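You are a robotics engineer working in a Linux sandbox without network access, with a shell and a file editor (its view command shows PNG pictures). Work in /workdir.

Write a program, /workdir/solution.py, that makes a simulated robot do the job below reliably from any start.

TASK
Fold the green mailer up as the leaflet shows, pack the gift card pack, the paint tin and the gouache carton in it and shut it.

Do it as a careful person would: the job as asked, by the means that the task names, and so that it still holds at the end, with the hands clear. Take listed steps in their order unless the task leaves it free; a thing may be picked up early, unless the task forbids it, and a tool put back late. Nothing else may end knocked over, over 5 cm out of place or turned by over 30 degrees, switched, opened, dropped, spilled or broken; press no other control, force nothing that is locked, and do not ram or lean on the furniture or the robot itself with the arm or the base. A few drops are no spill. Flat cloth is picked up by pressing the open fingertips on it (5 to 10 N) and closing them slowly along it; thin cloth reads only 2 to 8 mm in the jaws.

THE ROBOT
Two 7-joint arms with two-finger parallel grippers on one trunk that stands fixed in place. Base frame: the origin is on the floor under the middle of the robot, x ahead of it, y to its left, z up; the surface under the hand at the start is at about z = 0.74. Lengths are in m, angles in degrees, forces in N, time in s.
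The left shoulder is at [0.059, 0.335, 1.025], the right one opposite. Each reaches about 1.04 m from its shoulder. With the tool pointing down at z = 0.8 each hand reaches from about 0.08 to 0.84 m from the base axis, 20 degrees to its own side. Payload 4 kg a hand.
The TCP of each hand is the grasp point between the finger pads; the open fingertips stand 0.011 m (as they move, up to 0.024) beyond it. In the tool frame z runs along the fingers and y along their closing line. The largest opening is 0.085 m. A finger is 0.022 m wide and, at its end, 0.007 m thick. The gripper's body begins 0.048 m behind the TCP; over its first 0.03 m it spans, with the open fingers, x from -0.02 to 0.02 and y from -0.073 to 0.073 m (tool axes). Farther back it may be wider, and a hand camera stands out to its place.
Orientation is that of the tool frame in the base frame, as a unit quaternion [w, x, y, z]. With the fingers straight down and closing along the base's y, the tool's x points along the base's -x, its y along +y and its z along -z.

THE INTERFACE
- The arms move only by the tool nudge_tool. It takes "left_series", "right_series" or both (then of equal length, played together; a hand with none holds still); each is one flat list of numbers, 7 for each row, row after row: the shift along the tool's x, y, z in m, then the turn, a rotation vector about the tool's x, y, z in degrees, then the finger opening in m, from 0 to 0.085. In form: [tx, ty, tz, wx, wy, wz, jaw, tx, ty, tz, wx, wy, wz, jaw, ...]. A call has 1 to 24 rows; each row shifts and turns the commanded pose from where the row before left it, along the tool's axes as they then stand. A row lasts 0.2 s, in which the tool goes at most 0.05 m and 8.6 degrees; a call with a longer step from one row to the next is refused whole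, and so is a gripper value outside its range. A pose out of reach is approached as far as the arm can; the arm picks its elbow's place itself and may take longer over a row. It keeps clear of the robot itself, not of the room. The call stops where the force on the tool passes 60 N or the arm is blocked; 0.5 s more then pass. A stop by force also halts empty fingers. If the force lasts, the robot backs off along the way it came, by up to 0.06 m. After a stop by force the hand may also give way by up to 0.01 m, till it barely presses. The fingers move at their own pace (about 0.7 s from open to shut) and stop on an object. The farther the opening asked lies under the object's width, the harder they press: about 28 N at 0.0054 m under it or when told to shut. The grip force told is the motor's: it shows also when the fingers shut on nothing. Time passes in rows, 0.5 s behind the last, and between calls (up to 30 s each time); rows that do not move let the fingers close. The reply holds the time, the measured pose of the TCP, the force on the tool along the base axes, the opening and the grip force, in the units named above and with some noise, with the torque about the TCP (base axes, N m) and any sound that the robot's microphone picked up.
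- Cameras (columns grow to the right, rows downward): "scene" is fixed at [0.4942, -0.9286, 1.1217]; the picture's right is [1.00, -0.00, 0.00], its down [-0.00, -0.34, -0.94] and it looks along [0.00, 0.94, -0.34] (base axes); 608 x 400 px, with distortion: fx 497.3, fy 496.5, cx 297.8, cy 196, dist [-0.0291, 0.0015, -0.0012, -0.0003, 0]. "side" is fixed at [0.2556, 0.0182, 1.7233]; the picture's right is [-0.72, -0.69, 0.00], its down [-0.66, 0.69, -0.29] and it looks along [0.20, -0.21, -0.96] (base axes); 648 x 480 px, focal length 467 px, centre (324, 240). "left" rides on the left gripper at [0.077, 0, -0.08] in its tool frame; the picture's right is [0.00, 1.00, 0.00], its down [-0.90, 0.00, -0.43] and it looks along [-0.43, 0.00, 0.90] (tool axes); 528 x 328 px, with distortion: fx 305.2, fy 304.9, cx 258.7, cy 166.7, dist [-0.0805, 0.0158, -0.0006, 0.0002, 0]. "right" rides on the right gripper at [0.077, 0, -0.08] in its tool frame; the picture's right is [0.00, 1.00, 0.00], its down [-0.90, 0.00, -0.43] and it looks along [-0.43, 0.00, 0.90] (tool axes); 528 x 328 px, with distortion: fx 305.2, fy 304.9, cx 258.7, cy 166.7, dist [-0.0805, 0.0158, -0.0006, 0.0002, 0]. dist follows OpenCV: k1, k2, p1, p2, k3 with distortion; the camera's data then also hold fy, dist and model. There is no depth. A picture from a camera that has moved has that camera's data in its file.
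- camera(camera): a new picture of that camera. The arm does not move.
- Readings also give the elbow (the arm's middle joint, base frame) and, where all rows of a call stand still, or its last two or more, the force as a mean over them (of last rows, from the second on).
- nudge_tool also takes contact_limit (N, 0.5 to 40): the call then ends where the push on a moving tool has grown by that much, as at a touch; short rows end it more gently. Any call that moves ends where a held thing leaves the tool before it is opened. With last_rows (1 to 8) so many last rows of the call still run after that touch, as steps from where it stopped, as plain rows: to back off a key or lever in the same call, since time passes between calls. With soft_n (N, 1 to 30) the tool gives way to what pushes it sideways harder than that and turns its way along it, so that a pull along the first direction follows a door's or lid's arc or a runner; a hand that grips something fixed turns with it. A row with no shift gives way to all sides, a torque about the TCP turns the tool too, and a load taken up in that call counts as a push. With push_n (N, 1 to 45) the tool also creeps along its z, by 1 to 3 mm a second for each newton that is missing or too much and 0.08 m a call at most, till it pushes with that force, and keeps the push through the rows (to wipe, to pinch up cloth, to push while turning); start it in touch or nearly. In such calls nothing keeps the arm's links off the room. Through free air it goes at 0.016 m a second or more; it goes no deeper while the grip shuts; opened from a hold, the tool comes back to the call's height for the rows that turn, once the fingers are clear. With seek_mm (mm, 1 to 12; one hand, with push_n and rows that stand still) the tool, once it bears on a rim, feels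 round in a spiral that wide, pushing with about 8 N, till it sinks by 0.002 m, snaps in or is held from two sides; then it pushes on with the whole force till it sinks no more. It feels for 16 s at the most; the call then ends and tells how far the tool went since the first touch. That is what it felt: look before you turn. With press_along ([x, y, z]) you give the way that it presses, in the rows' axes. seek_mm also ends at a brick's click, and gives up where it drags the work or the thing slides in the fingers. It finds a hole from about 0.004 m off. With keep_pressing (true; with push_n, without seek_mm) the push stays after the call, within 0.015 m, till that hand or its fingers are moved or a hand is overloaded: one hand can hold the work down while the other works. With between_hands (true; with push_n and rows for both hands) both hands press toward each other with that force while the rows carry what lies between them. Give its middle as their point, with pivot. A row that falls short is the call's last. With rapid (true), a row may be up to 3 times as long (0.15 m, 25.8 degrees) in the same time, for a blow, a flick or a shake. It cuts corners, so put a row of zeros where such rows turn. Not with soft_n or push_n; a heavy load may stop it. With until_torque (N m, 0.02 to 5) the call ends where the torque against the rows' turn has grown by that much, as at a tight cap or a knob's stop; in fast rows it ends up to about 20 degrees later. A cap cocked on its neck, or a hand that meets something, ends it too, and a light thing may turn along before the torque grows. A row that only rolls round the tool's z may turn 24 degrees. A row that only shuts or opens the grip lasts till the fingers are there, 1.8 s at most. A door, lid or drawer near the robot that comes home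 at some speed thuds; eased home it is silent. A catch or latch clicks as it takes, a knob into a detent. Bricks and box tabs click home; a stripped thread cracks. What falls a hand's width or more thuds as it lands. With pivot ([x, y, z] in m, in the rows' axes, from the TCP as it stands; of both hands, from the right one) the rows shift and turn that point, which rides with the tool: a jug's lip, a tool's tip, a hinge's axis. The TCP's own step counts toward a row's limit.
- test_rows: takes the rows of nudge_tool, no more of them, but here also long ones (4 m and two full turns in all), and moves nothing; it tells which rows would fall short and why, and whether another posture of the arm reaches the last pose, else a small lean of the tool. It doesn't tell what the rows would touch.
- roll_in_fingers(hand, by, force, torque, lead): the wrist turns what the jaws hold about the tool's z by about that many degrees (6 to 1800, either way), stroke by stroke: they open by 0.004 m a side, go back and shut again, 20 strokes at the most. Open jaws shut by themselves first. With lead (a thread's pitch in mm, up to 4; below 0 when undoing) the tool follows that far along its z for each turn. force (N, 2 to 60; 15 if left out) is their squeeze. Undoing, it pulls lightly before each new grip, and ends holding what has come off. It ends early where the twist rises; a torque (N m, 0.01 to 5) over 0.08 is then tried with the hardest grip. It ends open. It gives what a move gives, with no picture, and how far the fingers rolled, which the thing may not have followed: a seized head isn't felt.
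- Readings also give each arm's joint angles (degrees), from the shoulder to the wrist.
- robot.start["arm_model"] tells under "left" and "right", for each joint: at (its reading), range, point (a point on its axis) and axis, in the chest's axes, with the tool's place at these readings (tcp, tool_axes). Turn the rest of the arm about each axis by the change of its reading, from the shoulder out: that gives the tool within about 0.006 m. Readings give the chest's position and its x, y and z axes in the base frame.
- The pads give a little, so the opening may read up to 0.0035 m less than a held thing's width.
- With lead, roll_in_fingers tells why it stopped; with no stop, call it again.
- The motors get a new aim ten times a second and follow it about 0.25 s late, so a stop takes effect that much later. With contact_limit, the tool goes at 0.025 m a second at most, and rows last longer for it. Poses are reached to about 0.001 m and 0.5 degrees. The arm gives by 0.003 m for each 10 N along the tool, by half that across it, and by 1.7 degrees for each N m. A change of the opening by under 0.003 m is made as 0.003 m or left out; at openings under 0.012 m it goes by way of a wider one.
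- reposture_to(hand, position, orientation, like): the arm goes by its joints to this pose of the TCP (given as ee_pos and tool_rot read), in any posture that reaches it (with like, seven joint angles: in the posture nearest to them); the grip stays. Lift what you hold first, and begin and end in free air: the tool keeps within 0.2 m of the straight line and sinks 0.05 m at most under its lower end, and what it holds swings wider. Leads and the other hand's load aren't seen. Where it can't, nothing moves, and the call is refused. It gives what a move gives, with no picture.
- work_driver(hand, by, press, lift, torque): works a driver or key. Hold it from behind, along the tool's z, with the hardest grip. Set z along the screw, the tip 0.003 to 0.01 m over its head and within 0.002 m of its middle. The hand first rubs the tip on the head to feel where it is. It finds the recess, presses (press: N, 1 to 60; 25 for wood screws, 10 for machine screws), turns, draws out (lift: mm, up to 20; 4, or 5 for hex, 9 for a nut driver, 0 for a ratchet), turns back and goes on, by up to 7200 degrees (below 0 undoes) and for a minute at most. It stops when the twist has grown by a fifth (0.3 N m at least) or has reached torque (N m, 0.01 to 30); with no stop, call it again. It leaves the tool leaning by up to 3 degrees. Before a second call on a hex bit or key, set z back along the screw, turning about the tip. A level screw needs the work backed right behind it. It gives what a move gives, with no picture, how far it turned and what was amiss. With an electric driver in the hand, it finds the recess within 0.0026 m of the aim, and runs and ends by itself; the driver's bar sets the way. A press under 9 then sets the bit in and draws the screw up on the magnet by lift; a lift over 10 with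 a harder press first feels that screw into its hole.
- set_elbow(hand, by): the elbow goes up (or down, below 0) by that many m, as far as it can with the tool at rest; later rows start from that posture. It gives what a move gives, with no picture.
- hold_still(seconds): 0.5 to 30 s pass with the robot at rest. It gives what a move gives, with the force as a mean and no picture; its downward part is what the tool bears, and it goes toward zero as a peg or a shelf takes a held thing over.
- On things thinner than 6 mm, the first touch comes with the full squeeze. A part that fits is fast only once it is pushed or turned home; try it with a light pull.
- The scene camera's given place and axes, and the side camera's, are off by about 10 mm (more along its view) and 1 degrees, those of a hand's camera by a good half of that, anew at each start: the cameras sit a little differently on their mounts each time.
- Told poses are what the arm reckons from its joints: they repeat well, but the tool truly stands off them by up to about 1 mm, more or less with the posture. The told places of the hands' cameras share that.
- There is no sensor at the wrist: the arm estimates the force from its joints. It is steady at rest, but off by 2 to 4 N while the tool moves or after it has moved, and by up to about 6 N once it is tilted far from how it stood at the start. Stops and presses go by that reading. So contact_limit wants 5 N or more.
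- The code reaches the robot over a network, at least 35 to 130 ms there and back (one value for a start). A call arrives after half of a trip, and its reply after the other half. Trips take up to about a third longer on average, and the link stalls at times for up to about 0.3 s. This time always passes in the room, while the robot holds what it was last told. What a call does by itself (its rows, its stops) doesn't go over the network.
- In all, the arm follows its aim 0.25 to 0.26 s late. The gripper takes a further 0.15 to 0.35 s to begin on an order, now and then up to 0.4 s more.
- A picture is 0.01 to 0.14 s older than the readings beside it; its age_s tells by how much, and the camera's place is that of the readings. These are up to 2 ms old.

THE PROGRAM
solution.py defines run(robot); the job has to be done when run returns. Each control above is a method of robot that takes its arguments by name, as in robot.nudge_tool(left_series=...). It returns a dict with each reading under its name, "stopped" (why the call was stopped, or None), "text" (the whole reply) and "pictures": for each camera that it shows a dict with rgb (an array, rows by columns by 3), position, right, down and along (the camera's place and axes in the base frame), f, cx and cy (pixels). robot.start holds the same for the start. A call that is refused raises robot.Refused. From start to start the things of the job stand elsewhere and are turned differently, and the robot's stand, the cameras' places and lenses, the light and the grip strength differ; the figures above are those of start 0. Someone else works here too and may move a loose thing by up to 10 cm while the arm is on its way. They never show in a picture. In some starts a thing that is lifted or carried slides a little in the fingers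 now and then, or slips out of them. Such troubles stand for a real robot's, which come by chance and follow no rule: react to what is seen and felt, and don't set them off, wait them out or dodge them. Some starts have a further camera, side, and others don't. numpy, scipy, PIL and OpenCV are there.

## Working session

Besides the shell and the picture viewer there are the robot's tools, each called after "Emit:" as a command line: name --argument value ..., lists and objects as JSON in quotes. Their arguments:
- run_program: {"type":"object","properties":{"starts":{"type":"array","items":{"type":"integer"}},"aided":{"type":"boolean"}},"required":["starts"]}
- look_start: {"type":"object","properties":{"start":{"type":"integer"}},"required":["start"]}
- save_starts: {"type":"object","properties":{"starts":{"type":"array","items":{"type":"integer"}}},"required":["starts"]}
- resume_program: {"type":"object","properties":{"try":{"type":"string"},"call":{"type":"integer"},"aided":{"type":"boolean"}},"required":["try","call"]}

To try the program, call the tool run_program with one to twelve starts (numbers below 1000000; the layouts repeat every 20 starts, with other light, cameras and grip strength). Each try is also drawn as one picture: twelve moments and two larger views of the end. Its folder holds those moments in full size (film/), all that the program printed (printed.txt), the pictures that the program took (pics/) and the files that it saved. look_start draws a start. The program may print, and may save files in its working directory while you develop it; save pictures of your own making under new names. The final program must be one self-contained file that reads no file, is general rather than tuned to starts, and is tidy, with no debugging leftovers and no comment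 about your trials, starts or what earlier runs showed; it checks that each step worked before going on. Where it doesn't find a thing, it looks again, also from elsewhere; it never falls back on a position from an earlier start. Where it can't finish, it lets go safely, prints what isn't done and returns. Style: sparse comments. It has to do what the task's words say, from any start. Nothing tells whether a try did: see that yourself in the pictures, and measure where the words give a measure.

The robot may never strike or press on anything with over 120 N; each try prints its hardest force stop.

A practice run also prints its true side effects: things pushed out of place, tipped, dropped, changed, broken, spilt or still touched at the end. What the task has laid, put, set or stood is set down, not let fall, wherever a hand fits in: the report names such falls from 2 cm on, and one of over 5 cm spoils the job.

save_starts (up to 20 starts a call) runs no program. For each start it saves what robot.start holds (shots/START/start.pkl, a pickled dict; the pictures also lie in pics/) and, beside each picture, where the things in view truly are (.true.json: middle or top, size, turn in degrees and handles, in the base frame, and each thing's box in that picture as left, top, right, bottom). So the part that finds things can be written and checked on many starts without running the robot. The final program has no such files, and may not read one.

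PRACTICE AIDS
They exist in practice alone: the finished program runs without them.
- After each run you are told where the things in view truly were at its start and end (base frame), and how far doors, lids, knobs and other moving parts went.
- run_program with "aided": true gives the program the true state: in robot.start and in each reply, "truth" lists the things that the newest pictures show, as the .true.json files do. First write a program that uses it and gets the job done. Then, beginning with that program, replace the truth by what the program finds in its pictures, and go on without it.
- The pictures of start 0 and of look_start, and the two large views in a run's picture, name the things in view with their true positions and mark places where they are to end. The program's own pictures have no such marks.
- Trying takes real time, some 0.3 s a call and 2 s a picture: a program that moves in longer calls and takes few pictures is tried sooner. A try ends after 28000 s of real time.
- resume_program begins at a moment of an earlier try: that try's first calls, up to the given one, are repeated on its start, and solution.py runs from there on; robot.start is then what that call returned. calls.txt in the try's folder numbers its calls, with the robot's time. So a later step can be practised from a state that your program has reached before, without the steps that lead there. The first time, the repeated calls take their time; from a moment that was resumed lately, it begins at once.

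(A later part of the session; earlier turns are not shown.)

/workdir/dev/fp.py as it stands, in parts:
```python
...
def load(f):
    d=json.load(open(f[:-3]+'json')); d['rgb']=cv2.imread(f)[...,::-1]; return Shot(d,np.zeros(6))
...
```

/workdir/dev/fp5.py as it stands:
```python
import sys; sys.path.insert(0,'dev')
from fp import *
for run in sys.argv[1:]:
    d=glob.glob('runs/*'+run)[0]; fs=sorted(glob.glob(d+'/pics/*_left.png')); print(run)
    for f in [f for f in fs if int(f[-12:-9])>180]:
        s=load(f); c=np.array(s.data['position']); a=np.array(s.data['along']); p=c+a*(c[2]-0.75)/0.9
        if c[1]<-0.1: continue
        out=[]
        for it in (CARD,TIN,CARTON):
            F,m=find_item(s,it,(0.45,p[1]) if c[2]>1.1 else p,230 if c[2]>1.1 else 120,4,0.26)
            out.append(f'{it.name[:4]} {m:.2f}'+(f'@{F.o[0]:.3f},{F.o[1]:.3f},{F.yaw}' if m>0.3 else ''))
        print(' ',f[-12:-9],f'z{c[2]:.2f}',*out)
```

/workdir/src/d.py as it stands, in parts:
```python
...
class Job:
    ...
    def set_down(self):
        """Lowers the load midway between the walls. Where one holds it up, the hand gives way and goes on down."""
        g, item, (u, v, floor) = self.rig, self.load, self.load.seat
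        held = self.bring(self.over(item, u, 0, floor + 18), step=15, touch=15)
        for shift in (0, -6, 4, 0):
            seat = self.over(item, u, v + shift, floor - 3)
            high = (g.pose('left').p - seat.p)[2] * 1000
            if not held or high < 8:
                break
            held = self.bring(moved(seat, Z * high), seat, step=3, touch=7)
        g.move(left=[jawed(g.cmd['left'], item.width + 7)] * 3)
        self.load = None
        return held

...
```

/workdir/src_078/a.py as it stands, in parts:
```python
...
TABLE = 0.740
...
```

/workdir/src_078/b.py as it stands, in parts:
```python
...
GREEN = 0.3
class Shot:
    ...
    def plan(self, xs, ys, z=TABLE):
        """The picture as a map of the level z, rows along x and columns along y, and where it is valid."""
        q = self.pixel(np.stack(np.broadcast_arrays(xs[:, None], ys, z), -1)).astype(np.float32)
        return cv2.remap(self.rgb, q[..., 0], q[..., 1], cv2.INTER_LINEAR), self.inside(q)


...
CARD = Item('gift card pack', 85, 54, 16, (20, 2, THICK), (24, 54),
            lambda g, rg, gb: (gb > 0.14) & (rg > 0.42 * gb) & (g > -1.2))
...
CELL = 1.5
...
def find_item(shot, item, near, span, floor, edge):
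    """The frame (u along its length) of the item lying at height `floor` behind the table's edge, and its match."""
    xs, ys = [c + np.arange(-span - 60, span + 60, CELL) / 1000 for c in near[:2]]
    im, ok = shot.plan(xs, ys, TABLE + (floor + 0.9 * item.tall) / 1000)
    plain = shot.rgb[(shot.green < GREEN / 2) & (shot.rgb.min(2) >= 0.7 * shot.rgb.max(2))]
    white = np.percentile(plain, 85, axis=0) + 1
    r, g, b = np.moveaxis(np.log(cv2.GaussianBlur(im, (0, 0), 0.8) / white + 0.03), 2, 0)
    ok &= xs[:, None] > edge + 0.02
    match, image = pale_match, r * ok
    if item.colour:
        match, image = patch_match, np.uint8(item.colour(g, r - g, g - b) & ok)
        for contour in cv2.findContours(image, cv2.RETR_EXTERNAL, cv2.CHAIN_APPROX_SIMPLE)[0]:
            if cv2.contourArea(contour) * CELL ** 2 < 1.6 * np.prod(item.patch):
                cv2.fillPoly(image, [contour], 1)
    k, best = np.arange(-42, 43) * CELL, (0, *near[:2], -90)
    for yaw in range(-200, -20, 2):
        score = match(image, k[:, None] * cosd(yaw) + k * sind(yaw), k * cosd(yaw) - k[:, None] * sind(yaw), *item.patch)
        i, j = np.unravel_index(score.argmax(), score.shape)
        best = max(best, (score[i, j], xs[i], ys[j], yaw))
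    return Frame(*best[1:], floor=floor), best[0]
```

View /workdir/runs/079_start120/pics/239_left.png

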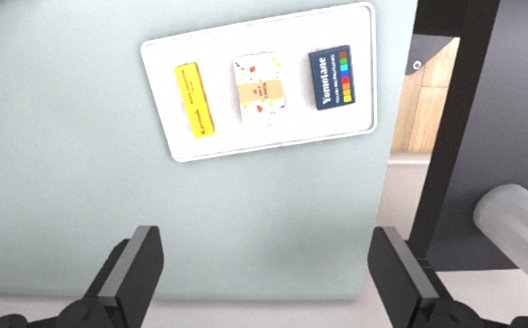

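```bash
cd /workdir && sed -i 's/for shift in (0, -6, 4, 0):/for shift in 2 * (0, -6, 4):/' src/d.py && cat dev/fp.py | head -40; sed -n 1,60p src/b.py; cat > dev/fp6.py <<'E'
import sys; sys.path.insert(0,'dev')
from fp import *
for d in sorted(glob.glob('runs/079*')+glob.glob('runs/080*')+glob.glob('runs/078*')):
    for f in sorted(glob.glob(d+'/pics/*_left.png')):
        if int(f[-12:-9])<180: continue
        s=load(f); c=np.array(s.data['position'])
        if c[2]>1.1: break
    F,m=find_item(s,CARD,(0.45,0.15),230,4,0.26)
    plain = s.rgb[(s.green < GREEN / 2) & (s.rgb.min(2) >= 0.7 * s.rgb.max(2))]
    white = np.percentile(plain, 85, axis=0) + 1
    im,ok=s.plan(F.o[0]+np.arange(-8,9)/1000,F.o[1]+np.arange(-4,5)/1000,TABLE+0.0184)
    band=np.percentile(im.reshape(-1,3),50,axis=0); l=np.log(band/white+0.03)
    print(d[5:],f[-12:-9],f'{m:.2f}','white',white.round(),'band',band.round(),f'rg {l[0]-l[1]:.2f} gb {l[1]-l[2]:.2f}','clipped',f'{(s.rgb.min(2)>248).mean():.2f}')
E
python3 dev/fp6.py
```

```text
import sys,glob,json,cv2,numpy as np,time
ns={}; exec(open('src/a.py').read()+open('src/b.py').read(),ns); globals().update(ns)
def load(f):
    d=json.load(open(f[:-3]+'json')); d['rgb']=cv2.imread(f)[...,::-1]; return Shot(d,np.zeros(6))
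if __name__=='__main__':
  for run in sys.argv[1:]:
    d=glob.glob('runs/*'+run)[0]; fs=sorted(glob.glob(d+'/pics/*_left.png')); rs=sorted(glob.glob(d+'/pics/*_right.png'))
    edge=table_edge([load(f) for f in fs[1:4]+rs[1:4]]); print(run,'edge',edge)
    for f in fs[1:4]+[f for f in fs if int(f[-12:-9])>200]:
        s=load(f); c=np.array(s.data['position'])
        if c[2]<1.1: continue
        out=[]
        for it in (CARD,TIN,CARTON):
            F,m=find_item(s,it,(0.45,c[1]+0.077*np.sign(round(s.data['along'][1],1))),230,4,edge); out.append(f'{it.name[:4]} {m:.2f} {np.round(F.o[:2],2)}')
        print('  ',f[-12:-9],np.round(c[:2],2),*out)
# ---------------------------------------------------------------- seeing

GREEN = 0.3


class Shot:
    """A hand camera's picture. `mount` corrects that camera's place (mm) and axes (degrees)."""

    def __init__(self, picture, mount):
        self.data, self.mount = picture, mount
        self.rgb = np.asarray(picture['rgb'], np.float32)
        r, g, b = np.moveaxis(cv2.GaussianBlur(self.rgb, (0, 0), 0.7), 2, 0)
        self.excess = g - (r + b) / 2
        self.green = np.log((g + 6) ** 2 / ((r + 6) * (b + 6))) * (g > r)

    def pixel(self, P, mount=None):
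        c, m = self.data, self.mount if mount is None else mount
        R = np.array([c['right'], c['down'], c['along']], float)
        d = (P - np.array(c['position']) - m[:3] @ R / 1000) @ (fromvec(m[3:]) @ R).T
        depth = np.maximum(d[..., 2], 1e-3)
        x, y = d[..., 0] / depth, d[..., 1] / depth
        r2 = np.minimum(x * x + y * y, 2)
        k1, k2, p1, p2, k3 = c.get('dist', [0] * 5)
        k = 1 + r2 * (k1 + r2 * (k2 + r2 * k3))
        return np.stack([c['f'] * (x * k + 2 * p1 * x * y + p2 * (r2 + 2 * x * x)) + c['cx'],
                         c.get('fy', c['f']) * (y * k + 2 * p2 * x * y + p1 * (r2 + 2 * y * y)) + c['cy']], -1)

    def inside(self, q, margin=1):
        return ((q >= margin) & (q < np.array(self.green.shape[::-1]) - margin)).all(-1)

    def plan(self, xs, ys, z=TABLE):
        """The picture as a map of the level z, rows along x and columns along y, and where it is valid."""
        q = self.pixel(np.stack(np.broadcast_arrays(xs[:, None], ys, z), -1)).astype(np.float32)
        return cv2.remap(self.rgb, q[..., 0], q[..., 1], cv2.INTER_LINEAR), self.inside(q)


def sample(image, q):
    return map_coordinates(image, [q[..., 1], q[..., 0]], order=1, mode='nearest')


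def border(panel):
    """For each edge of the panel, points along it and its direction."""
    return [(np.linspace(a, b, 2 + int(np.linalg.norm(b - a) / 6))[:-1], unit(b - a))
            for a, b in zip(panel, np.roll(panel, -1, 0))]


def silhouette(shot, B, model):
    cover = np.zeros(shot.green.shape, np.float32)
    for panel in model:
        q = shot.pixel(B.point(np.vstack([run for run, _ in border(panel)])))
        cv2.fillPoly(cover, [np.int32(np.clip(q, -3000, 3000) * 8)], 1, shift=3)
    return cover


def best_angle(shots, B, model_at):
    """The angle for which model_at(angle) agrees best with the green in the pictures."""
    return max(range(0, 130, 5),
               key=lambda a: sum((silhouette(s, B, model_at(a)) * ((s.green > GREEN) - 0.5)).sum() for s in shots))


078_start117 250 0.92 white [173. 171. 170.] band [166. 131.  99.] rg 0.22 gb 0.26 clipped 0.00
078_start118 258 0.84 white [175. 183. 188.] band [162. 133. 103.] rg 0.23 gb 0.27 clipped 0.00
079_start120 239 0.38 white [243. 245. 245.] band [232. 194. 149.] rg 0.18 gb 0.25 clipped 0.12
079_start121 256 0.91 white [181. 186. 195.] band [175. 146. 117.] rg 0.21 gb 0.25 clipped 0.00
079_start122 248 0.87 white [185. 191. 195.] band [183. 150. 116.] rg 0.23 gb 0.26 clipped 0.02
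079_start123 241 0.86 white [185. 195. 205.] band [176. 149. 123.] rg 0.21 gb 0.23 clipped 0.02
079_start124 245 0.85 white [166. 184. 194.] band [165. 144. 115.] rg 0.23 gb 0.27 clipped 0.00
079_start125 272 0.85 white [159. 162. 167.] band [168. 133. 105.] rg 0.24 gb 0.26 clipped 0.00
079_start126 235 0.85 white [187. 199. 222.] band [172. 145. 124.] rg 0.23 gb 0.25 clipped 0.01
079_start127 255 0.86 white [176. 181. 179.] band [177. 143. 110.] rg 0.23 gb 0.24 clipped 0.00
079_start128 243 0.87 white [173. 182. 187.] band [179. 152. 120.] rg 0.21 gb 0.26 clipped 0.00
079_start129 276 0.89 white [164. 169. 180.] band [150. 124. 102.] rg 0.21 gb 0.25 clipped 0.00
080_start130 248 0.87 white [177. 181. 186.] band [174. 142. 112.] rg 0.22 gb 0.25 clipped 0.01
080_start131 241 0.86 white [129. 136. 149.] band [120. 101.  83.] rg 0.22 gb 0.27 clipped 0.00
080_start132 243 0.85 white [164. 170. 170.] band [155. 126.  93.] rg 0.24 gb 0.29 clipped 0.00
080_start133 247 0.90 white [181. 187. 197.] band [178. 150. 124.] rg 0.20 gb 0.23 clipped 0.00
080_start134 258 0.89 white [161. 172. 189.] band [166. 143. 124.] rg 0.21 gb 0.23 clipped 0.00
080_start135 240 0.84 white [165. 169. 173.] band [164. 131. 101.] rg 0.24 gb 0.28 clipped 0.00
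080_start136 257 0.88 white [197. 200. 202.] band [191. 151. 117.] rg 0.24 gb 0.25 clipped 0.02
080_start137 256 0.85 white [168. 176. 182.] band [167. 138. 109.] rg 0.23 gb 0.26 clipped 0.00
080_start138 241 0.76 white [169. 180. 187.] band [167. 138. 110.] rg 0.25 gb 0.26 clipped 0.00
080_start139 246 0.90 white [186. 189. 194.] band [176. 142. 110.] rg 0.22 gb 0.27 clipped 0.00
```

```bash
cd /workdir && cat > dev/fp7.py <<'E'
import sys; sys.path.insert(0,'dev')
from fp import *
rows=[]
for f in ['runs/079_start120/pics/239_left.png','runs/079_start120/pics/243_left.png','runs/079_start120/pics/246_left.png','runs/080_start138/pics/241_left.png']:
    s=load(f); c=(0.447,0.146) if '120' in f else (0.486,0.29)
    xs,ys=[k+np.arange(-70,70,CELL)/1000 for k in c]
    im,ok=s.plan(xs,ys,TABLE+0.0184)
    plain = s.rgb[(s.green < GREEN / 2) & (s.rgb.min(2) >= 0.7 * s.rgb.max(2))]
    white = np.percentile(plain, 85, axis=0) + 1
    r,g,b=np.moveaxis(np.log(cv2.GaussianBlur(im,(0,0),0.8)/white+0.03),2,0); rg,gb=r-g,g-b
    print(f[-12:],white.round(), 'mid',im[40:54,40:54].mean((0,1)).round(), rg[40:54,40:54].mean().round(2), gb[40:54,40:54].mean().round(2))
    g3=lambda m:np.dstack([np.uint8(m*255)]*3)
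    rows.append(np.hstack([np.uint8(im[...,::-1]),g3(gb>0.14),g3(rg>0.42*gb),g3(CARD.colour(g,rg,gb))]))
cv2.imwrite('v/band.png',cv2.resize(np.hstack([np.vstack(rows[:2]),np.vstack(rows[2:])]),None,fx=2,fy=2,interpolation=cv2.INTER_NEAREST))
E
python3 dev/fp7.py
```

```text
239_left.png [243. 245. 245.] mid [241. 213. 168.] 0.13 0.23
243_left.png [252. 249. 249.] mid [246. 222. 171.] 0.09 0.25
246_left.png [230. 239. 240.] mid [247. 225. 183.] 0.13 0.21
241_left.png [169. 180. 187.] mid [191. 166. 139.] 0.21 0.22
```

View /workdir/v/band.png

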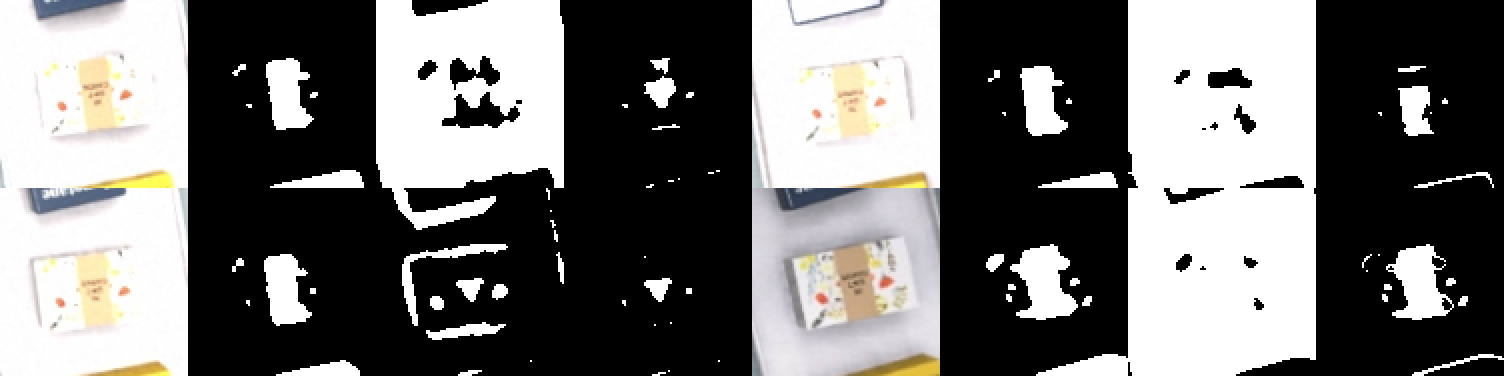

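```bash
cd /workdir && python3 - <<'E'
s=open('src/b.py').read()
a="""        match, image = patch_match, np.uint8(item.colour(g, r - g, g - b) & ok)
"""
b="""        overexposed = im[..., 0] > 240
        match, image = patch_match, np.uint8(item.colour(g, r - g + 0.1 * overexposed, g - b) & ok)
"""
assert a in s
open('src/b.py','w').write(s.replace(a,b))
E
cat > dev/fp8.py <<'E'
import sys,glob,json,cv2,numpy as np
from multiprocessing import Pool
cv2.setNumThreads(1)
V=[]
for d in ('src_078','src'):
    ns={}; exec(open(d+'/a.py').read()+open(d+'/b.py').read(),ns); V.append(ns)
def one(d):
    for f in sorted(glob.glob(d+'/pics/*_left.png')):
        if int(f[-12:-9])<180: continue
        data=json.load(open(f[:-3]+'json'))
        if data['position'][2]>1.1: break
    rgb=cv2.imread(f)[...,::-1].astype(float); out=[]
    ref={}
    top=np.percentile(rgb.min(2),90)
    for gain in ([1] if '120' in d else [1,275/top,310/top]):
        o=[]
        for name in ('CARD','TIN','CARTON'):
            r=[]
            for ns in V:
                data['rgb']=np.clip(rgb*gain,0,255)
                F,m=ns['find_item'](ns['Shot'](data,np.zeros(6)),ns[name],(0.45,0.15),230,4,0.26)
                ref.setdefault(name,F.o); e=np.linalg.norm(F.o-ref[name])*1000
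                r.append(f'{m:.2f}'+(f'!{e:.0f}' if e>4 else ''))
            o.append(r[0] if r[0]==r[1] else '>'.join(r))
        out.append(' '.join(o))
    return d[-3:]+' '+' | '.join(out)
if __name__=='__main__':
    with Pool(4) as p: print('\n'.join(p.map(one,sorted(glob.glob('runs/079*')+glob.glob('runs/080*')))))
E
time python3 dev/fp8.py; python3 dev/fp5.py 079_start120
```

```text
120 0.38>0.85 0.83 0.86>0.88
121 0.91>0.85 0.81 0.74 | 0.41!12>0.84 0.92 0.78>0.80 | 0.12>0.47 0.83 0.78>0.83
122 0.87>0.80 0.81 0.95>0.92 | 0.31!6>0.86 0.78 0.91>0.95 | 0.10>0.76 0.80 0.91>0.94
123 0.86>0.74 0.85 0.75>0.79 | 0.88>0.85 0.81 0.76>0.80 | 0.17!4>0.66 0.87 0.77>0.80
124 0.85 0.81 0.81 | 0.09>0.44 0.82 0.80>0.81 | 0.05>0.09 0.83 0.83>0.87
125 0.85>0.79 0.78 0.70 | 0.52!203 0.79 0.68>0.71 | 0.60!210>0.52!208 0.80 0.68>0.76
126 0.85>0.76 0.78 0.91 | 0.15>0.64 0.87 0.93>0.92 | 0.06!104>0.19!84 0.81 0.92>0.89
127 0.86>0.81 0.96 0.91 | 0.77>0.87 0.96 0.88>0.90 | 0.14!4>0.69 0.95 0.88>0.91
128 0.87>0.78 0.77 0.76 | 0.53!228>0.86 0.77 0.74>0.76 | 0.58!228>0.53!228 0.80 0.75>0.81
129 0.89 0.84 0.87 | 0.57>0.81 0.95 0.88>0.89 | 0.14>0.67 0.93 0.90>0.92
130 0.87>0.78 0.96 0.87>0.88 | 0.64>0.89 0.84 0.84>0.86 | 0.17>0.82 0.96 0.86>0.89
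131 0.86 0.83 0.92 | 0.20>0.74 0.81 0.94 | 0.13>0.18!5 0.83 0.95>0.94
132 0.85 0.81 0.94 | 0.24!15>0.86 0.81 0.91>0.93 | 0.10>0.82 0.79 0.92>0.91
133 0.90>0.84 0.82 0.88>0.77 | 0.77>0.86 0.82 0.78!11>0.78!12 | 0.17>0.79 0.83 0.76
134 0.89>0.87 0.95 0.76 | 0.08!108>0.09!108 0.94 0.80>0.83 | 0.05!107>0.06!107 0.95 0.80>0.82
135 0.84 0.73 0.77 | 0.15!4>0.86 0.74 0.74>0.80 | 0.12!4>0.17!14 0.75 0.76>0.84
136 0.88>0.78 0.81 0.92>0.93 | 0.19>0.84 0.81 0.90>0.94 | 0.09>0.49!5 0.83 0.92>0.94
137 0.85>0.83 0.83 0.88 | 0.55>0.84 0.83 0.87>0.89 | 0.11>0.67 0.84 0.85>0.90
138 0.76 0.77 0.74 | 0.14>0.78 0.78 0.67>0.69 | 0.10>0.14!8 0.79 0.70>0.79
139 0.90>0.81 0.82 0.76 | 0.20>0.88 0.94 0.75>0.77 | 0.13>0.47!11 0.84 0.77>0.86
079_start120
  232 z1.01 gift 0.01 pain 0.00 goua 0.22
  239 z1.13 gift 0.86@0.447,0.149,-82 pain 0.83@0.361,0.132,-78 goua 0.88@0.526,0.161,-80
  243 z1.13 gift 0.86@0.453,0.147,-82 pain 0.84@0.365,0.129,-78 goua 0.65@0.529,0.158,-84
  246 z1.13 gift 0.85@0.451,0.150,-82 pain 0.09 goua 0.82@0.530,0.164,-78
  248 z0.94 gift 0.84@0.448,0.147,-84 pain 0.95@0.363,0.131,-78 goua 0.82@0.525,0.158,-80
  250 z0.87 gift 0.84@0.447,0.145,-82 pain 0.90@0.366,0.128,-76 goua 0.71@0.522,0.155,-84
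  268 z1.13 gift 0.10 pain 0.83@0.361,0.132,-78 goua 0.88@0.526,0.161,-78
  270 z0.94 gift 0.07 pain 0.96@0.358,0.129,-78 goua 0.74@0.514,0.156,-88
  272 z0.87 gift 0.07 pain 0.92@0.358,0.127,-76 goua 0.05
  291 z1.13 gift 0.01 pain 0.10 goua 0.85@0.526,0.161,-78
  293 z0.95 gift 0.03 pain 0.00 goua 0.94@0.529,0.159,-78
  295 z0.88 gift 0.06 pain 0.00 goua 0.80@0.470,0.146,-74
  298 z0.95 gift 0.39@0.280,0.139,-166 pain 0.00 goua 0.95@0.463,0.147,-78
  300 z0.88 gift 0.04 pain 0.00 goua 0.94@0.464,0.145,-78
real	1m9.799s
user	2m11.528s
sys	0m2.099s
```

```bash
cd /workdir && sed -i 's/        overexposed = im\[..., 0\] > 240/        overexposed = (im[..., 0] > 240) \& (white[0] > 210)/' src/b.py && python3 dev/fp8.py | cut -c1-100 && ./mk.py final && diff solution_078.py solution.py; python3 -m pyflakes solution.py 2>&1 | head; awk 'length>125' solution.py | wc -l; cp solution.py solution_084.py
```

```text
120 0.38>0.85 0.83 0.86>0.88
121 0.91 0.81 0.74 | 0.41!12>0.84 0.92 0.78>0.80 | 0.12>0.47 0.83 0.78>0.83
122 0.87 0.81 0.95 | 0.31!6>0.86 0.78 0.91>0.95 | 0.10>0.76 0.80 0.91>0.94
123 0.86 0.85 0.75 | 0.88>0.85 0.81 0.76>0.80 | 0.17!4>0.66 0.87 0.77>0.80
124 0.85 0.81 0.81 | 0.09>0.44 0.82 0.80>0.81 | 0.05>0.09 0.83 0.83>0.87
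125 0.85 0.78 0.70 | 0.52!203 0.79 0.68>0.71 | 0.60!210>0.52!208 0.80 0.68>0.76
126 0.85 0.78 0.91 | 0.15>0.64 0.87 0.93>0.92 | 0.06!104>0.19!84 0.81 0.92>0.89
127 0.86 0.96 0.91 | 0.77>0.87 0.96 0.88>0.90 | 0.14!4>0.69 0.95 0.88>0.91
128 0.87 0.77 0.76 | 0.53!228>0.86 0.77 0.74>0.76 | 0.58!228>0.53!228 0.80 0.75>0.81
129 0.89 0.84 0.87 | 0.57>0.81 0.95 0.88>0.89 | 0.14>0.67 0.93 0.90>0.92
130 0.87 0.96 0.87 | 0.64>0.89 0.84 0.84>0.86 | 0.17>0.82 0.96 0.86>0.89
131 0.86 0.83 0.92 | 0.20>0.74 0.81 0.94 | 0.13>0.18!5 0.83 0.95>0.94
132 0.85 0.81 0.94 | 0.24!15>0.86 0.81 0.91>0.93 | 0.10>0.82 0.79 0.92>0.91
133 0.90 0.82 0.88 | 0.77>0.86 0.82 0.78!11>0.78!12 | 0.17>0.79 0.83 0.76
134 0.89 0.95 0.76 | 0.08!108>0.09!108 0.94 0.80>0.83 | 0.05!107>0.06!107 0.95 0.80>0.82
135 0.84 0.73 0.77 | 0.15!4>0.86 0.74 0.74>0.80 | 0.12!4>0.17!14 0.75 0.76>0.84
136 0.88 0.81 0.92 | 0.19>0.84 0.81 0.90>0.94 | 0.09>0.49!5 0.83 0.92>0.94
137 0.85 0.83 0.88 | 0.55>0.84 0.83 0.87>0.89 | 0.11>0.67 0.84 0.85>0.90
138 0.76 0.77 0.74 | 0.14>0.78 0.78 0.67>0.69 | 0.10>0.14!8 0.79 0.70>0.79
139 0.90 0.82 0.76 | 0.20>0.88 0.94 0.75>0.77 | 0.13>0.47!11 0.84 0.77>0.86
408c408,409
<         match, image = patch_match, np.uint8(item.colour(g, r - g, g - b) & ok)
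---
>         overexposed = (im[..., 0] > 240) & (white[0] > 210)
>         match, image = patch_match, np.uint8(item.colour(g, r - g + 0.1 * overexposed, g - b) & ok)
1058,1059c1059,1060
<         (u, v, _), front, past = item.seat, 20 - item.length / 2, item.width / 2 - 62
<         stations = (-190, -45, 45), (-165, front, 80), (past, front, 80), (past + 10, v, 80), (u, v, 80)
---
>         front, past = 20 - item.length / 2, item.width / 2 - 62
>         stations = (-190, -45, 45), (-165, front, 80), (past, front, 80), (past + 10, 0, 80), (item.seat[0], 0, 80)
1077a1079
>         """Lowers the load midway between the walls. Where one holds it up, the hand gives way and goes on down."""
1079,1080c1081,1087
<         seated = (self.bring(self.over(item, u, v, floor + 18), step=15, touch=15)
<                   and self.bring(self.over(item, u, v, floor - 3), step=3, touch=7))
---
>         held = self.bring(self.over(item, u, 0, floor + 18), step=15, touch=15)
>         for shift in 2 * (0, -6, 4):
>             seat = self.over(item, u, v + shift, floor - 3)
>             high = (g.pose('left').p - seat.p)[2] * 1000
>             if not held or high < 8:
>                 break
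>             held = self.bring(moved(seat, Z * high), seat, step=3, touch=7)
1083c1090
<         return seated
---
>         return held
python3.13: No module named pyflakes
0
```

Emit:
run_program --starts '[134,120,140,141,142,143,144,145,146,147,148,149]' --aided false

```text
start 134: the program ran to its end; ended at 566 s after 315 calls; force stops 0; side effects: none; picture: runs/084_start134/film.png
truly, at the start (base frame, m): green mailer middle [0.484, -0.192, 0.741], turned -160.0 degrees; gift card pack middle [0.507, 0.187, 0.752], turned -87.0 degrees; green mailer inside top [0.485, -0.195, 0.743], turned -160.0 degrees; paint tin middle [0.417, 0.179, 0.752], turned -82.0 degrees; gouache carton middle [0.589, 0.195, 0.753], turned -83.0 degrees; green mailer back wall middle [0.513, -0.272, 0.741], turned to -0.0 degrees (shut 90.0, open 0.0); green mailer right back ear middle [0.41, -0.307, 0.741], turned to 0.0 degrees (shut 90.0, open 0.0); goods tray middle [0.502, 0.187, 0.745], turned -85.0 degrees; green mailer right outer wall middle [0.371, -0.232, 0.741], turned to -0.0 degrees (shut 90.0, open 0.0); green mailer lid middle [0.541, -0.351, 0.741], turned to -0.0 degrees (shut 90.0, open 0.0); green mailer left back ear middle [0.615, -0.234, 0.741], turned to 0.0 degrees (shut 90.0, open 0.0); green mailer front wall middle [0.455, -0.111, 0.741], turned to 0.0 degrees (shut 90.0, open 0.0); green mailer right lid wing middle [0.447, -0.385, 0.741], turned to 0.0 degrees (shut 90.0, open 0.0); green mailer left outer wall middle [0.597, -0.151, 0.741], turned to -0.0 degrees (shut 90.0, open 0.0); green mailer right wall top middle [0.338, -0.244, 0.741], turned to -0.0 degrees (shut 90.0, open 0.0); green mailer right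 front ear middle [0.353, -0.149, 0.741], turned to -0.0 degrees (shut 90.0, open 0.0)
truly, at the end (base frame, m): green mailer middle [0.421, -0.207, 0.741], turned -90.0 degrees; gift card pack middle [0.425, -0.228, 0.751], turned -179.0 degrees; green mailer inside top [0.425, -0.207, 0.743], turned -90.0 degrees; paint tin middle [0.425, -0.235, 0.767], turned -179.0 degrees; gouache carton middle [0.423, -0.172, 0.752], turned -179.0 degrees; green mailer left wall top middle [0.421, -0.122, 0.805], turned to 88.4 degrees (shut 90.0, open 0.0); green mailer left outer wall middle [0.421, -0.118, 0.773], turned to 89.6 degrees (shut 90.0, open 0.0); green mailer right wall top middle [0.422, -0.292, 0.805], turned to 89.9 degrees (shut 90.0, open 0.0); green mailer left inner wall middle [0.421, -0.125, 0.774], turned to 91.8 degrees (shut 90.0, open 0.0); green mailer left lid wing middle [0.422, -0.133, 0.779], turned to 97.6 degrees (shut 90.0, open 0.0); green mailer left front ear middle [0.39, -0.122, 0.772], turned to 89.5 degrees (shut 90.0, open 0.0); green mailer left back ear middle [0.45, -0.122, 0.771], turned to 89.5 degrees (shut 90.0, open 0.0); green mailer right front ear middle [0.391, -0.292, 0.772], turned to 89.5 degrees (shut 90.0, open 0.0); green mailer right outer wall middle [0.422, -0.295, 0.773], turned to 89.6 degrees (shut 90.0, open 0.0); green mailer right lid wing middle [0.423, -0.281, 0.779], turned to 95.8 degrees (shut 90.0, open 0.0); green mailer right inner wall middle [0.422, -0.288, 0.774], turned to 89.5 degrees (shut 90.0, open 0.0)
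truly, parts that move: green mailer back wall turns from 90 (shut) to 0 (open) degrees: -0 at the start, -0 to 162 on the way, 91.1 at the end; green mailer right back ear turns from 90 (shut) to 0 (open) degrees: 0 at the start, -76.8 to 150.9 on the way, 89.5 at the end; green mailer right outer wall turns from 90 (shut) to 0 (open) degrees: -0 at the start, -0 to 90.4 on the way, 89.6 at the end; green mailer lid turns from 90 (shut) to 0 (open) degrees: -0 at the start, -59.9 to 91.4 on the way, 91.4 at the end; green mailer left back ear turns from 90 (shut) to 0 (open) degrees: 0 at the start, -76.8 to 154 on the way, 89.5 at the end; green mailer front wall turns from 90 (shut) to 0 (open) degrees: 0 at the start, 0 to 105.1 on the way, 89.3 at the end; green mailer right lid wing turns from 90 (shut) to 0 (open) degrees: 0 at the start, 0 to 168 on the way, 95.8 at the end; green mailer left outer wall turns from 90 (shut) to 0 (open) degrees: -0 at the start, -0 to 90.4 on the way, 89.6 at the end
The mailer is folded, packed and shut.

start 120: the program ran to its end; ended at 557 s after 299 calls; force stops 0; side effects: none; picture: runs/084_start120/film.png
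truly, at the start (base frame, m): green mailer middle [0.42, -0.192, 0.741], turned -130.0 degrees; gift card pack middle [0.451, 0.145, 0.752], turned -82.0 degrees; green mailer inside top [0.423, -0.194, 0.743], turned -130.0 degrees; paint tin middle [0.362, 0.129, 0.752], turned -77.0 degrees; gouache carton middle [0.533, 0.159, 0.753], turned -78.0 degrees; green mailer back wall middle [0.485, -0.247, 0.741], turned to -0.0 degrees (shut 90.0, open 0.0); green mailer lid middle [0.549, -0.301, 0.741], turned to -0.0 degrees (shut 90.0, open 0.0); green mailer left back ear middle [0.554, -0.163, 0.741], turned to 0.0 degrees (shut 90.0, open 0.0); green mailer right back ear middle [0.414, -0.329, 0.741], turned to 0.0 degrees (shut 90.0, open 0.0); green mailer left lid wing middle [0.614, -0.224, 0.741], turned to 0.0 degrees (shut 90.0, open 0.0); green mailer left outer wall middle [0.497, -0.1, 0.741], turned to -0.0 degrees (shut 90.0, open 0.0); green mailer right lid wing middle [0.485, -0.378, 0.741], turned to 0.0 degrees (shut 90.0, open 0.0); green mailer right outer wall middle [0.343, -0.283, 0.741], turned to -0.0 degrees (shut 90.0, open 0.0); green mailer left wall top middle [0.52, -0.073, 0.741], turned to 0.0 degrees (shut 90.0, open 0.0); green mailer front wall middle [0.355, -0.137, 0.741], turned to 0.0 degrees (shut 90.0, open 0.0); goods tray middle [0.446, 0.144, 0.745], turned -80.0 degrees
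truly, at the end (base frame, m): green mailer middle [0.42, -0.209, 0.741], turned -90.0 degrees; gift card pack middle [0.42, -0.233, 0.751], turned -180.0 degrees; green mailer inside top [0.424, -0.209, 0.743], turned -90.0 degrees; paint tin middle [0.423, -0.239, 0.767], turned -180.0 degrees; gouache carton middle [0.42, -0.175, 0.752], turned -180.0 degrees; green mailer left wall top middle [0.42, -0.124, 0.804], turned to 92.3 degrees (shut 90.0, open 0.0); green mailer left outer wall middle [0.42, -0.121, 0.773], turned to 89.6 degrees (shut 90.0, open 0.0); green mailer right wall top middle [0.42, -0.294, 0.805], turned to 88.7 degrees (shut 90.0, open 0.0); green mailer left lid wing middle [0.421, -0.135, 0.779], turned to 97.5 degrees (shut 90.0, open 0.0); green mailer left front ear middle [0.389, -0.124, 0.772], turned to 89.5 degrees (shut 90.0, open 0.0); green mailer left inner wall middle [0.42, -0.128, 0.773], turned to 87.0 degrees (shut 90.0, open 0.0); green mailer left back ear middle [0.449, -0.124, 0.771], turned to 89.5 degrees (shut 90.0, open 0.0); green mailer right front ear middle [0.39, -0.294, 0.772], turned to 89.5 degrees (shut 90.0, open 0.0); green mailer right outer wall middle [0.42, -0.298, 0.773], turned to 89.6 degrees (shut 90.0, open 0.0); green mailer right lid wing middle [0.422, -0.283, 0.779], turned to 97.7 degrees (shut 90.0, open 0.0); green mailer right inner wall middle [0.42, -0.291, 0.774], turned to 90.6 degrees (shut 90.0, open 0.0)
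truly, parts that move: green mailer back wall turns from 90 (shut) to 0 (open) degrees: -0 at the start, -0 to 162.1 on the way, 91 at the end; green mailer lid turns from 90 (shut) to 0 (open) degrees: -0 at the start, -59.8 to 91.5 on the way, 91.5 at the end; green mailer left back ear turns from 90 (shut) to 0 (open) degrees: 0 at the start, -77.1 to 154.7 on the way, 89.5 at the end; green mailer right back ear turns from 90 (shut) to 0 (open) degrees: 0 at the start, -77.1 to 154.2 on the way, 89.5 at the end; green mailer left lid wing turns from 90 (shut) to 0 (open) degrees: 0 at the start, 0 to 172 on the way, 97.5 at the end; green mailer left outer wall turns from 90 (shut) to 0 (open) degrees: -0 at the start, -0 to 90.4 on the way, 89.6 at the end; green mailer right lid wing turns from 90 (shut) to 0 (open) degrees: 0 at the start, 0 to 170.9 on the way, 97.7 at the end; green mailer right outer wall turns from 90 (shut) to 0 (open) degrees: -0 at the start, -0 to 90.4 on the way, 89.6 at the end
The mailer is folded, packed and shut.

start 140: the program ran to its end; ended at 570 s after 315 calls; force stops 0; side effects: none; picture: runs/084_start140/film.png
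truly, at the start (base frame, m): green mailer middle [0.42, -0.192, 0.741], turned -130.0 degrees; gift card pack middle [0.451, 0.144, 0.752], turned -82.0 degrees; green mailer inside top [0.423, -0.194, 0.743], turned -130.0 degrees; paint tin middle [0.362, 0.129, 0.752], turned -77.0 degrees; gouache carton middle [0.533, 0.159, 0.753], turned -78.0 degrees; green mailer back wall middle [0.485, -0.247, 0.741], turned to -0.0 degrees (shut 90.0, open 0.0); green mailer lid middle [0.549, -0.301, 0.741], turned to -0.0 degrees (shut 90.0, open 0.0); goods tray middle [0.446, 0.144, 0.745], turned -80.0 degrees; green mailer left lid wing middle [0.614, -0.224, 0.741], turned to 0.0 degrees (shut 90.0, open 0.0); green mailer left back ear middle [0.554, -0.163, 0.741], turned to 0.0 degrees (shut 90.0, open 0.0); green mailer right lid wing middle [0.485, -0.378, 0.741], turned to 0.0 degrees (shut 90.0, open 0.0); green mailer tuck flap middle [0.611, -0.353, 0.741], turned to -0.0 degrees (shut 90.0, open 0.0); green mailer right back ear middle [0.414, -0.329, 0.741], turned to 0.0 degrees (shut 90.0, open 0.0); green mailer left outer wall middle [0.497, -0.1, 0.741], turned to -0.0 degrees (shut 90.0, open 0.0); green mailer right outer wall middle [0.342, -0.284, 0.741], turned to -0.0 degrees (shut 90.0, open 0.0); green mailer left wall top middle [0.519, -0.073, 0.741], turned to 0.0 degrees (shut 90.0, open 0.0)
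truly, at the end (base frame, m): green mailer middle [0.42, -0.208, 0.741], turned -90.0 degrees; gift card pack middle [0.419, -0.229, 0.751], turned 180.0 degrees; green mailer inside top [0.424, -0.208, 0.743], turned -90.0 degrees; paint tin middle [0.418, -0.235, 0.767], turned -180.0 degrees; gouache carton middle [0.419, -0.174, 0.752], turned 180.0 degrees; green mailer left wall top middle [0.42, -0.123, 0.804], turned to 91.7 degrees (shut 90.0, open 0.0); green mailer left outer wall middle [0.42, -0.119, 0.773], turned to 89.6 degrees (shut 90.0, open 0.0); green mailer right wall top middle [0.42, -0.293, 0.804], turned to 92.7 degrees (shut 90.0, open 0.0); green mailer left lid wing middle [0.421, -0.134, 0.779], turned to 96.7 degrees (shut 90.0, open 0.0); green mailer left inner wall middle [0.42, -0.126, 0.773], turned to 87.6 degrees (shut 90.0, open 0.0); green mailer left front ear middle [0.389, -0.123, 0.772], turned to 89.5 degrees (shut 90.0, open 0.0); green mailer left back ear middle [0.45, -0.123, 0.771], turned to 89.5 degrees (shut 90.0, open 0.0); green mailer right front ear middle [0.389, -0.293, 0.772], turned to 89.5 degrees (shut 90.0, open 0.0); green mailer right outer wall middle [0.42, -0.296, 0.773], turned to 89.6 degrees (shut 90.0, open 0.0); green mailer right lid wing middle [0.421, -0.282, 0.779], turned to 97.4 degrees (shut 90.0, open 0.0); green mailer right inner wall middle [0.42, -0.289, 0.773], turned to 86.7 degrees (shut 90.0, open 0.0)
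truly, parts that move: green mailer back wall turns from 90 (shut) to 0 (open) degrees: -0 at the start, -0 to 161.9 on the way, 91.1 at the end; green mailer lid turns from 90 (shut) to 0 (open) degrees: -0 at the start, -59.5 to 91.4 on the way, 91.4 at the end; green mailer left lid wing turns from 90 (shut) to 0 (open) degrees: 0 at the start, 0 to 169.5 on the way, 96.7 at the end; green mailer left back ear turns from 90 (shut) to 0 (open) degrees: 0 at the start, -76.6 to 156.2 on the way, 89.5 at the end; green mailer right lid wing turns from 90 (shut) to 0 (open) degrees: 0 at the start, 0 to 171.2 on the way, 97.4 at the end; green mailer tuck flap turns from 90 (shut) to 0 (open) degrees: -0 at the start, -0.5 to 114.4 on the way, 88.2 at the end; green mailer right back ear turns from 90 (shut) to 0 (open) degrees: 0 at the start, -76.6 to 159.2 on the way, 89.5 at the end; green mailer left outer wall turns from 90 (shut) to 0 (open) degrees: -0 at the start, -0 to 90.4 on the way, 89.6 at the end
The mailer is folded, packed and shut.

start 141: the program ran to its end; ended at 574 s after 320 calls; force stops 0; side effects: none; picture: runs/084_start141/film.png
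truly, at the start (base frame, m): green mailer middle [0.475, -0.234, 0.741], turned -41.0 degrees; gift card pack middle [0.485, 0.167, 0.752], turned -80.0 degrees; green mailer inside top [0.477, -0.231, 0.743], turned -41.0 degrees; paint tin middle [0.397, 0.149, 0.752], turned -75.0 degrees; gouache carton middle [0.566, 0.184, 0.753], turned -76.0 degrees; goods tray middle [0.48, 0.166, 0.745], turned -78.0 degrees; green mailer right front ear middle [0.501, -0.369, 0.741], turned to -0.0 degrees (shut 90.0, open 0.0); green mailer right outer wall middle [0.565, -0.313, 0.741], turned to -0.0 degrees (shut 90.0, open 0.0); green mailer front wall middle [0.418, -0.298, 0.741], turned to 0.0 degrees (shut 90.0, open 0.0); green mailer right wall top middle [0.591, -0.336, 0.741], turned to 0.0 degrees (shut 90.0, open 0.0); green mailer right inner wall middle [0.617, -0.359, 0.741], turned to 0.0 degrees (shut 90.0, open 0.0); green mailer right back ear middle [0.612, -0.242, 0.741], turned to 0.0 degrees (shut 90.0, open 0.0); green mailer back wall middle [0.531, -0.169, 0.741], turned to -0.0 degrees (shut 90.0, open 0.0); green mailer left front ear middle [0.338, -0.225, 0.741], turned to -0.0 degrees (shut 90.0, open 0.0); green mailer left outer wall middle [0.385, -0.154, 0.741], turned to -0.0 degrees (shut 90.0, open 0.0); green mailer left back ear middle [0.449, -0.099, 0.741], turned to 0.0 degrees (shut 90.0, open 0.0)
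truly, at the end (base frame, m): green mailer middle [0.419, -0.209, 0.741], turned -90.0 degrees; gift card pack middle [0.42, -0.232, 0.751], turned 180.0 degrees; green mailer inside top [0.423, -0.209, 0.743], turned -90.0 degrees; paint tin middle [0.422, -0.239, 0.767], turned 180.0 degrees; gouache carton middle [0.421, -0.174, 0.752], turned 180.0 degrees; green mailer left wall top middle [0.419, -0.123, 0.804], turned to 91.7 degrees (shut 90.0, open 0.0); green mailer left outer wall middle [0.419, -0.12, 0.773], turned to 89.6 degrees (shut 90.0, open 0.0); green mailer right wall top middle [0.419, -0.294, 0.804], turned to 92.4 degrees (shut 90.0, open 0.0); green mailer left lid wing middle [0.42, -0.134, 0.779], turned to 95.4 degrees (shut 90.0, open 0.0); green mailer left inner wall middle [0.419, -0.127, 0.773], turned to 87.6 degrees (shut 90.0, open 0.0); green mailer left front ear middle [0.388, -0.123, 0.772], turned to 89.5 degrees (shut 90.0, open 0.0); green mailer left back ear middle [0.448, -0.123, 0.771], turned to 89.5 degrees (shut 90.0, open 0.0); green mailer right outer wall middle [0.419, -0.297, 0.773], turned to 89.6 degrees (shut 90.0, open 0.0); green mailer right lid wing middle [0.42, -0.283, 0.779], turned to 95.3 degrees (shut 90.0, open 0.0); green mailer right inner wall middle [0.419, -0.29, 0.773], turned to 86.9 degrees (shut 90.0, open 0.0); green mailer right back ear middle [0.449, -0.294, 0.771], turned to 89.5 degrees (shut 90.0, open 0.0)
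truly, parts that move: green mailer right front ear turns from 90 (shut) to 0 (open) degrees: -0 at the start, -0 to 158.6 on the way, 89.5 at the end; green mailer right outer wall turns from 90 (shut) to 0 (open) degrees: -0 at the start, -0 to 90.4 on the way, 89.6 at the end; green mailer front wall turns from 90 (shut) to 0 (open) degrees: 0 at the start, 0 to 105 on the way, 89.3 at the end; green mailer right wall top turns from 90 (shut) to 0 (open) degrees: 0 at the start, 0 to 98.8 on the way, 92.4 at the end; green mailer right inner wall turns from 90 (shut) to 0 (open) degrees: 0 at the start, 0 to 109.8 on the way, 86.9 at the end; green mailer right back ear turns from 90 (shut) to 0 (open) degrees: 0 at the start, -77.1 to 155.6 on the way, 89.5 at the end; green mailer back wall turns from 90 (shut) to 0 (open) degrees: -0 at the start, -0 to 162.1 on the way, 91 at the end; green mailer left front ear turns from 90 (shut) to 0 (open) degrees: -0 at the start, -0 to 156 on the way, 89.5 at the end
The mailer is folded, packed and shut.

start 142: the program ran to its end; ended at 563 s after 299 calls; force stops 0; side effects: none; picture: runs/084_start142/film.png
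truly, at the start (base frame, m): green mailer middle [0.355, -0.181, 0.741], turned -97.0 degrees; gift card pack middle [0.396, 0.165, 0.752], turned -93.0 degrees; green mailer inside top [0.359, -0.181, 0.743], turned -97.0 degrees; paint tin middle [0.306, 0.166, 0.752], turned -88.0 degrees; gouache carton middle [0.479, 0.163, 0.753], turned -89.0 degrees; goods tray middle [0.391, 0.165, 0.745], turned -91.0 degrees; green mailer lid middle [0.523, -0.203, 0.741], turned to -0.0 degrees (shut 90.0, open 0.0); green mailer back wall middle [0.44, -0.192, 0.741], turned to -0.0 degrees (shut 90.0, open 0.0); green mailer right lid wing middle [0.511, -0.302, 0.741], turned to 0.0 degrees (shut 90.0, open 0.0); green mailer right back ear middle [0.425, -0.299, 0.741], turned to 0.0 degrees (shut 90.0, open 0.0); green mailer tuck flap middle [0.603, -0.213, 0.741], turned to -0.0 degrees (shut 90.0, open 0.0); green mailer left lid wing middle [0.536, -0.103, 0.741], turned to 0.0 degrees (shut 90.0, open 0.0); green mailer left inner wall middle [0.38, 0.007, 0.741], turned to 0.0 degrees (shut 90.0, open 0.0); green mailer left back ear middle [0.453, -0.084, 0.741], turned to 0.0 degrees (shut 90.0, open 0.0); green mailer right outer wall middle [0.34, -0.3, 0.741], turned to -0.0 degrees (shut 90.0, open 0.0); green mailer left wall top middle [0.375, -0.027, 0.741], turned to 0.0 degrees (shut 90.0, open 0.0)
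truly, at the end (base frame, m): green mailer middle [0.419, -0.208, 0.741], turned -90.0 degrees; gift card pack middle [0.419, -0.232, 0.751], turned 180.0 degrees; green mailer inside top [0.423, -0.208, 0.743], turned -90.0 degrees; paint tin middle [0.42, -0.236, 0.767], turned 179.0 degrees; gouache carton middle [0.423, -0.174, 0.752], turned 179.0 degrees; green mailer left wall top middle [0.419, -0.123, 0.804], turned to 91.8 degrees (shut 90.0, open 0.0); green mailer left outer wall middle [0.419, -0.12, 0.773], turned to 89.6 degrees (shut 90.0, open 0.0); green mailer right wall top middle [0.419, -0.293, 0.804], turned to 92.3 degrees (shut 90.0, open 0.0); green mailer left lid wing middle [0.42, -0.135, 0.779], turned to 98.4 degrees (shut 90.0, open 0.0); green mailer left inner wall middle [0.419, -0.127, 0.773], turned to 87.6 degrees (shut 90.0, open 0.0); green mailer left front ear middle [0.388, -0.123, 0.772], turned to 89.5 degrees (shut 90.0, open 0.0); green mailer left back ear middle [0.449, -0.123, 0.771], turned to 89.5 degrees (shut 90.0, open 0.0); green mailer right front ear middle [0.388, -0.293, 0.772], turned to 89.5 degrees (shut 90.0, open 0.0); green mailer right outer wall middle [0.419, -0.297, 0.773], turned to 89.6 degrees (shut 90.0, open 0.0); green mailer right lid wing middle [0.42, -0.282, 0.779], turned to 98.5 degrees (shut 90.0, open 0.0); green mailer right inner wall middle [0.419, -0.29, 0.773], turned to 87.0 degrees (shut 90.0, open 0.0)
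truly, parts that move: green mailer lid turns from 90 (shut) to 0 (open) degrees: -0 at the start, -59.5 to 91.4 on the way, 91.3 at the end; green mailer back wall turns from 90 (shut) to 0 (open) degrees: -0 at the start, -0 to 162 on the way, 91.1 at the end; green mailer right lid wing turns from 90 (shut) to 0 (open) degrees: 0 at the start, 0 to 171.4 on the way, 98.5 at the end; green mailer right back ear turns from 90 (shut) to 0 (open) degrees: 0 at the start, -76.8 to 151.4 on the way, 89.5 at the end; green mailer tuck flap turns from 90 (shut) to 0 (open) degrees: -0 at the start, -0.5 to 115.5 on the way, 88.2 at the end; green mailer left lid wing turns from 90 (shut) to 0 (open) degrees: 0 at the start, 0 to 172 on the way, 98.4 at the end; green mailer left inner wall turns from 90 (shut) to 0 (open) degrees: 0 at the start, 0 to 109.3 on the way, 87.6 at the end; green mailer left back ear turns from 90 (shut) to 0 (open) degrees: 0 at the start, -76.8 to 155.7 on the way, 89.5 at the end
The mailer is folded, packed and shut.

start 143: the program ran to its end; ended at 557 s after 296 calls; force stops 0; side effects: none; picture: runs/084_start143/film.png
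truly, at the start (base frame, m): green mailer middle [0.411, -0.177, 0.741], turned -102.0 degrees; gift card pack middle [0.469, 0.169, 0.752], turned -89.0 degrees; green mailer inside top [0.415, -0.178, 0.743], turned -102.0 degrees; paint tin middle [0.379, 0.165, 0.752], turned -84.0 degrees; gouache carton middle [0.552, 0.173, 0.753], turned -85.0 degrees; green mailer back wall middle [0.494, -0.195, 0.741], turned to -0.0 degrees (shut 90.0, open 0.0); green mailer lid middle [0.576, -0.213, 0.741], turned to -0.0 degrees (shut 90.0, open 0.0); goods tray middle [0.464, 0.169, 0.745], turned -87.0 degrees; green mailer right back ear middle [0.47, -0.301, 0.741], turned to 0.0 degrees (shut 90.0, open 0.0); green mailer right lid wing middle [0.556, -0.311, 0.741], turned to 0.0 degrees (shut 90.0, open 0.0); green mailer left back ear middle [0.516, -0.089, 0.741], turned to 0.0 degrees (shut 90.0, open 0.0); green mailer right outer wall middle [0.386, -0.295, 0.741], turned to -0.0 degrees (shut 90.0, open 0.0); green mailer left lid wing middle [0.598, -0.115, 0.741], turned to 0.0 degrees (shut 90.0, open 0.0); green mailer tuck flap middle [0.655, -0.23, 0.741], turned to -0.0 degrees (shut 90.0, open 0.0); green mailer right wall top middle [0.378, -0.329, 0.741], turned to 0.0 degrees (shut 90.0, open 0.0); green mailer left outer wall middle [0.436, -0.06, 0.741], turned to -0.0 degrees (shut 90.0, open 0.0)
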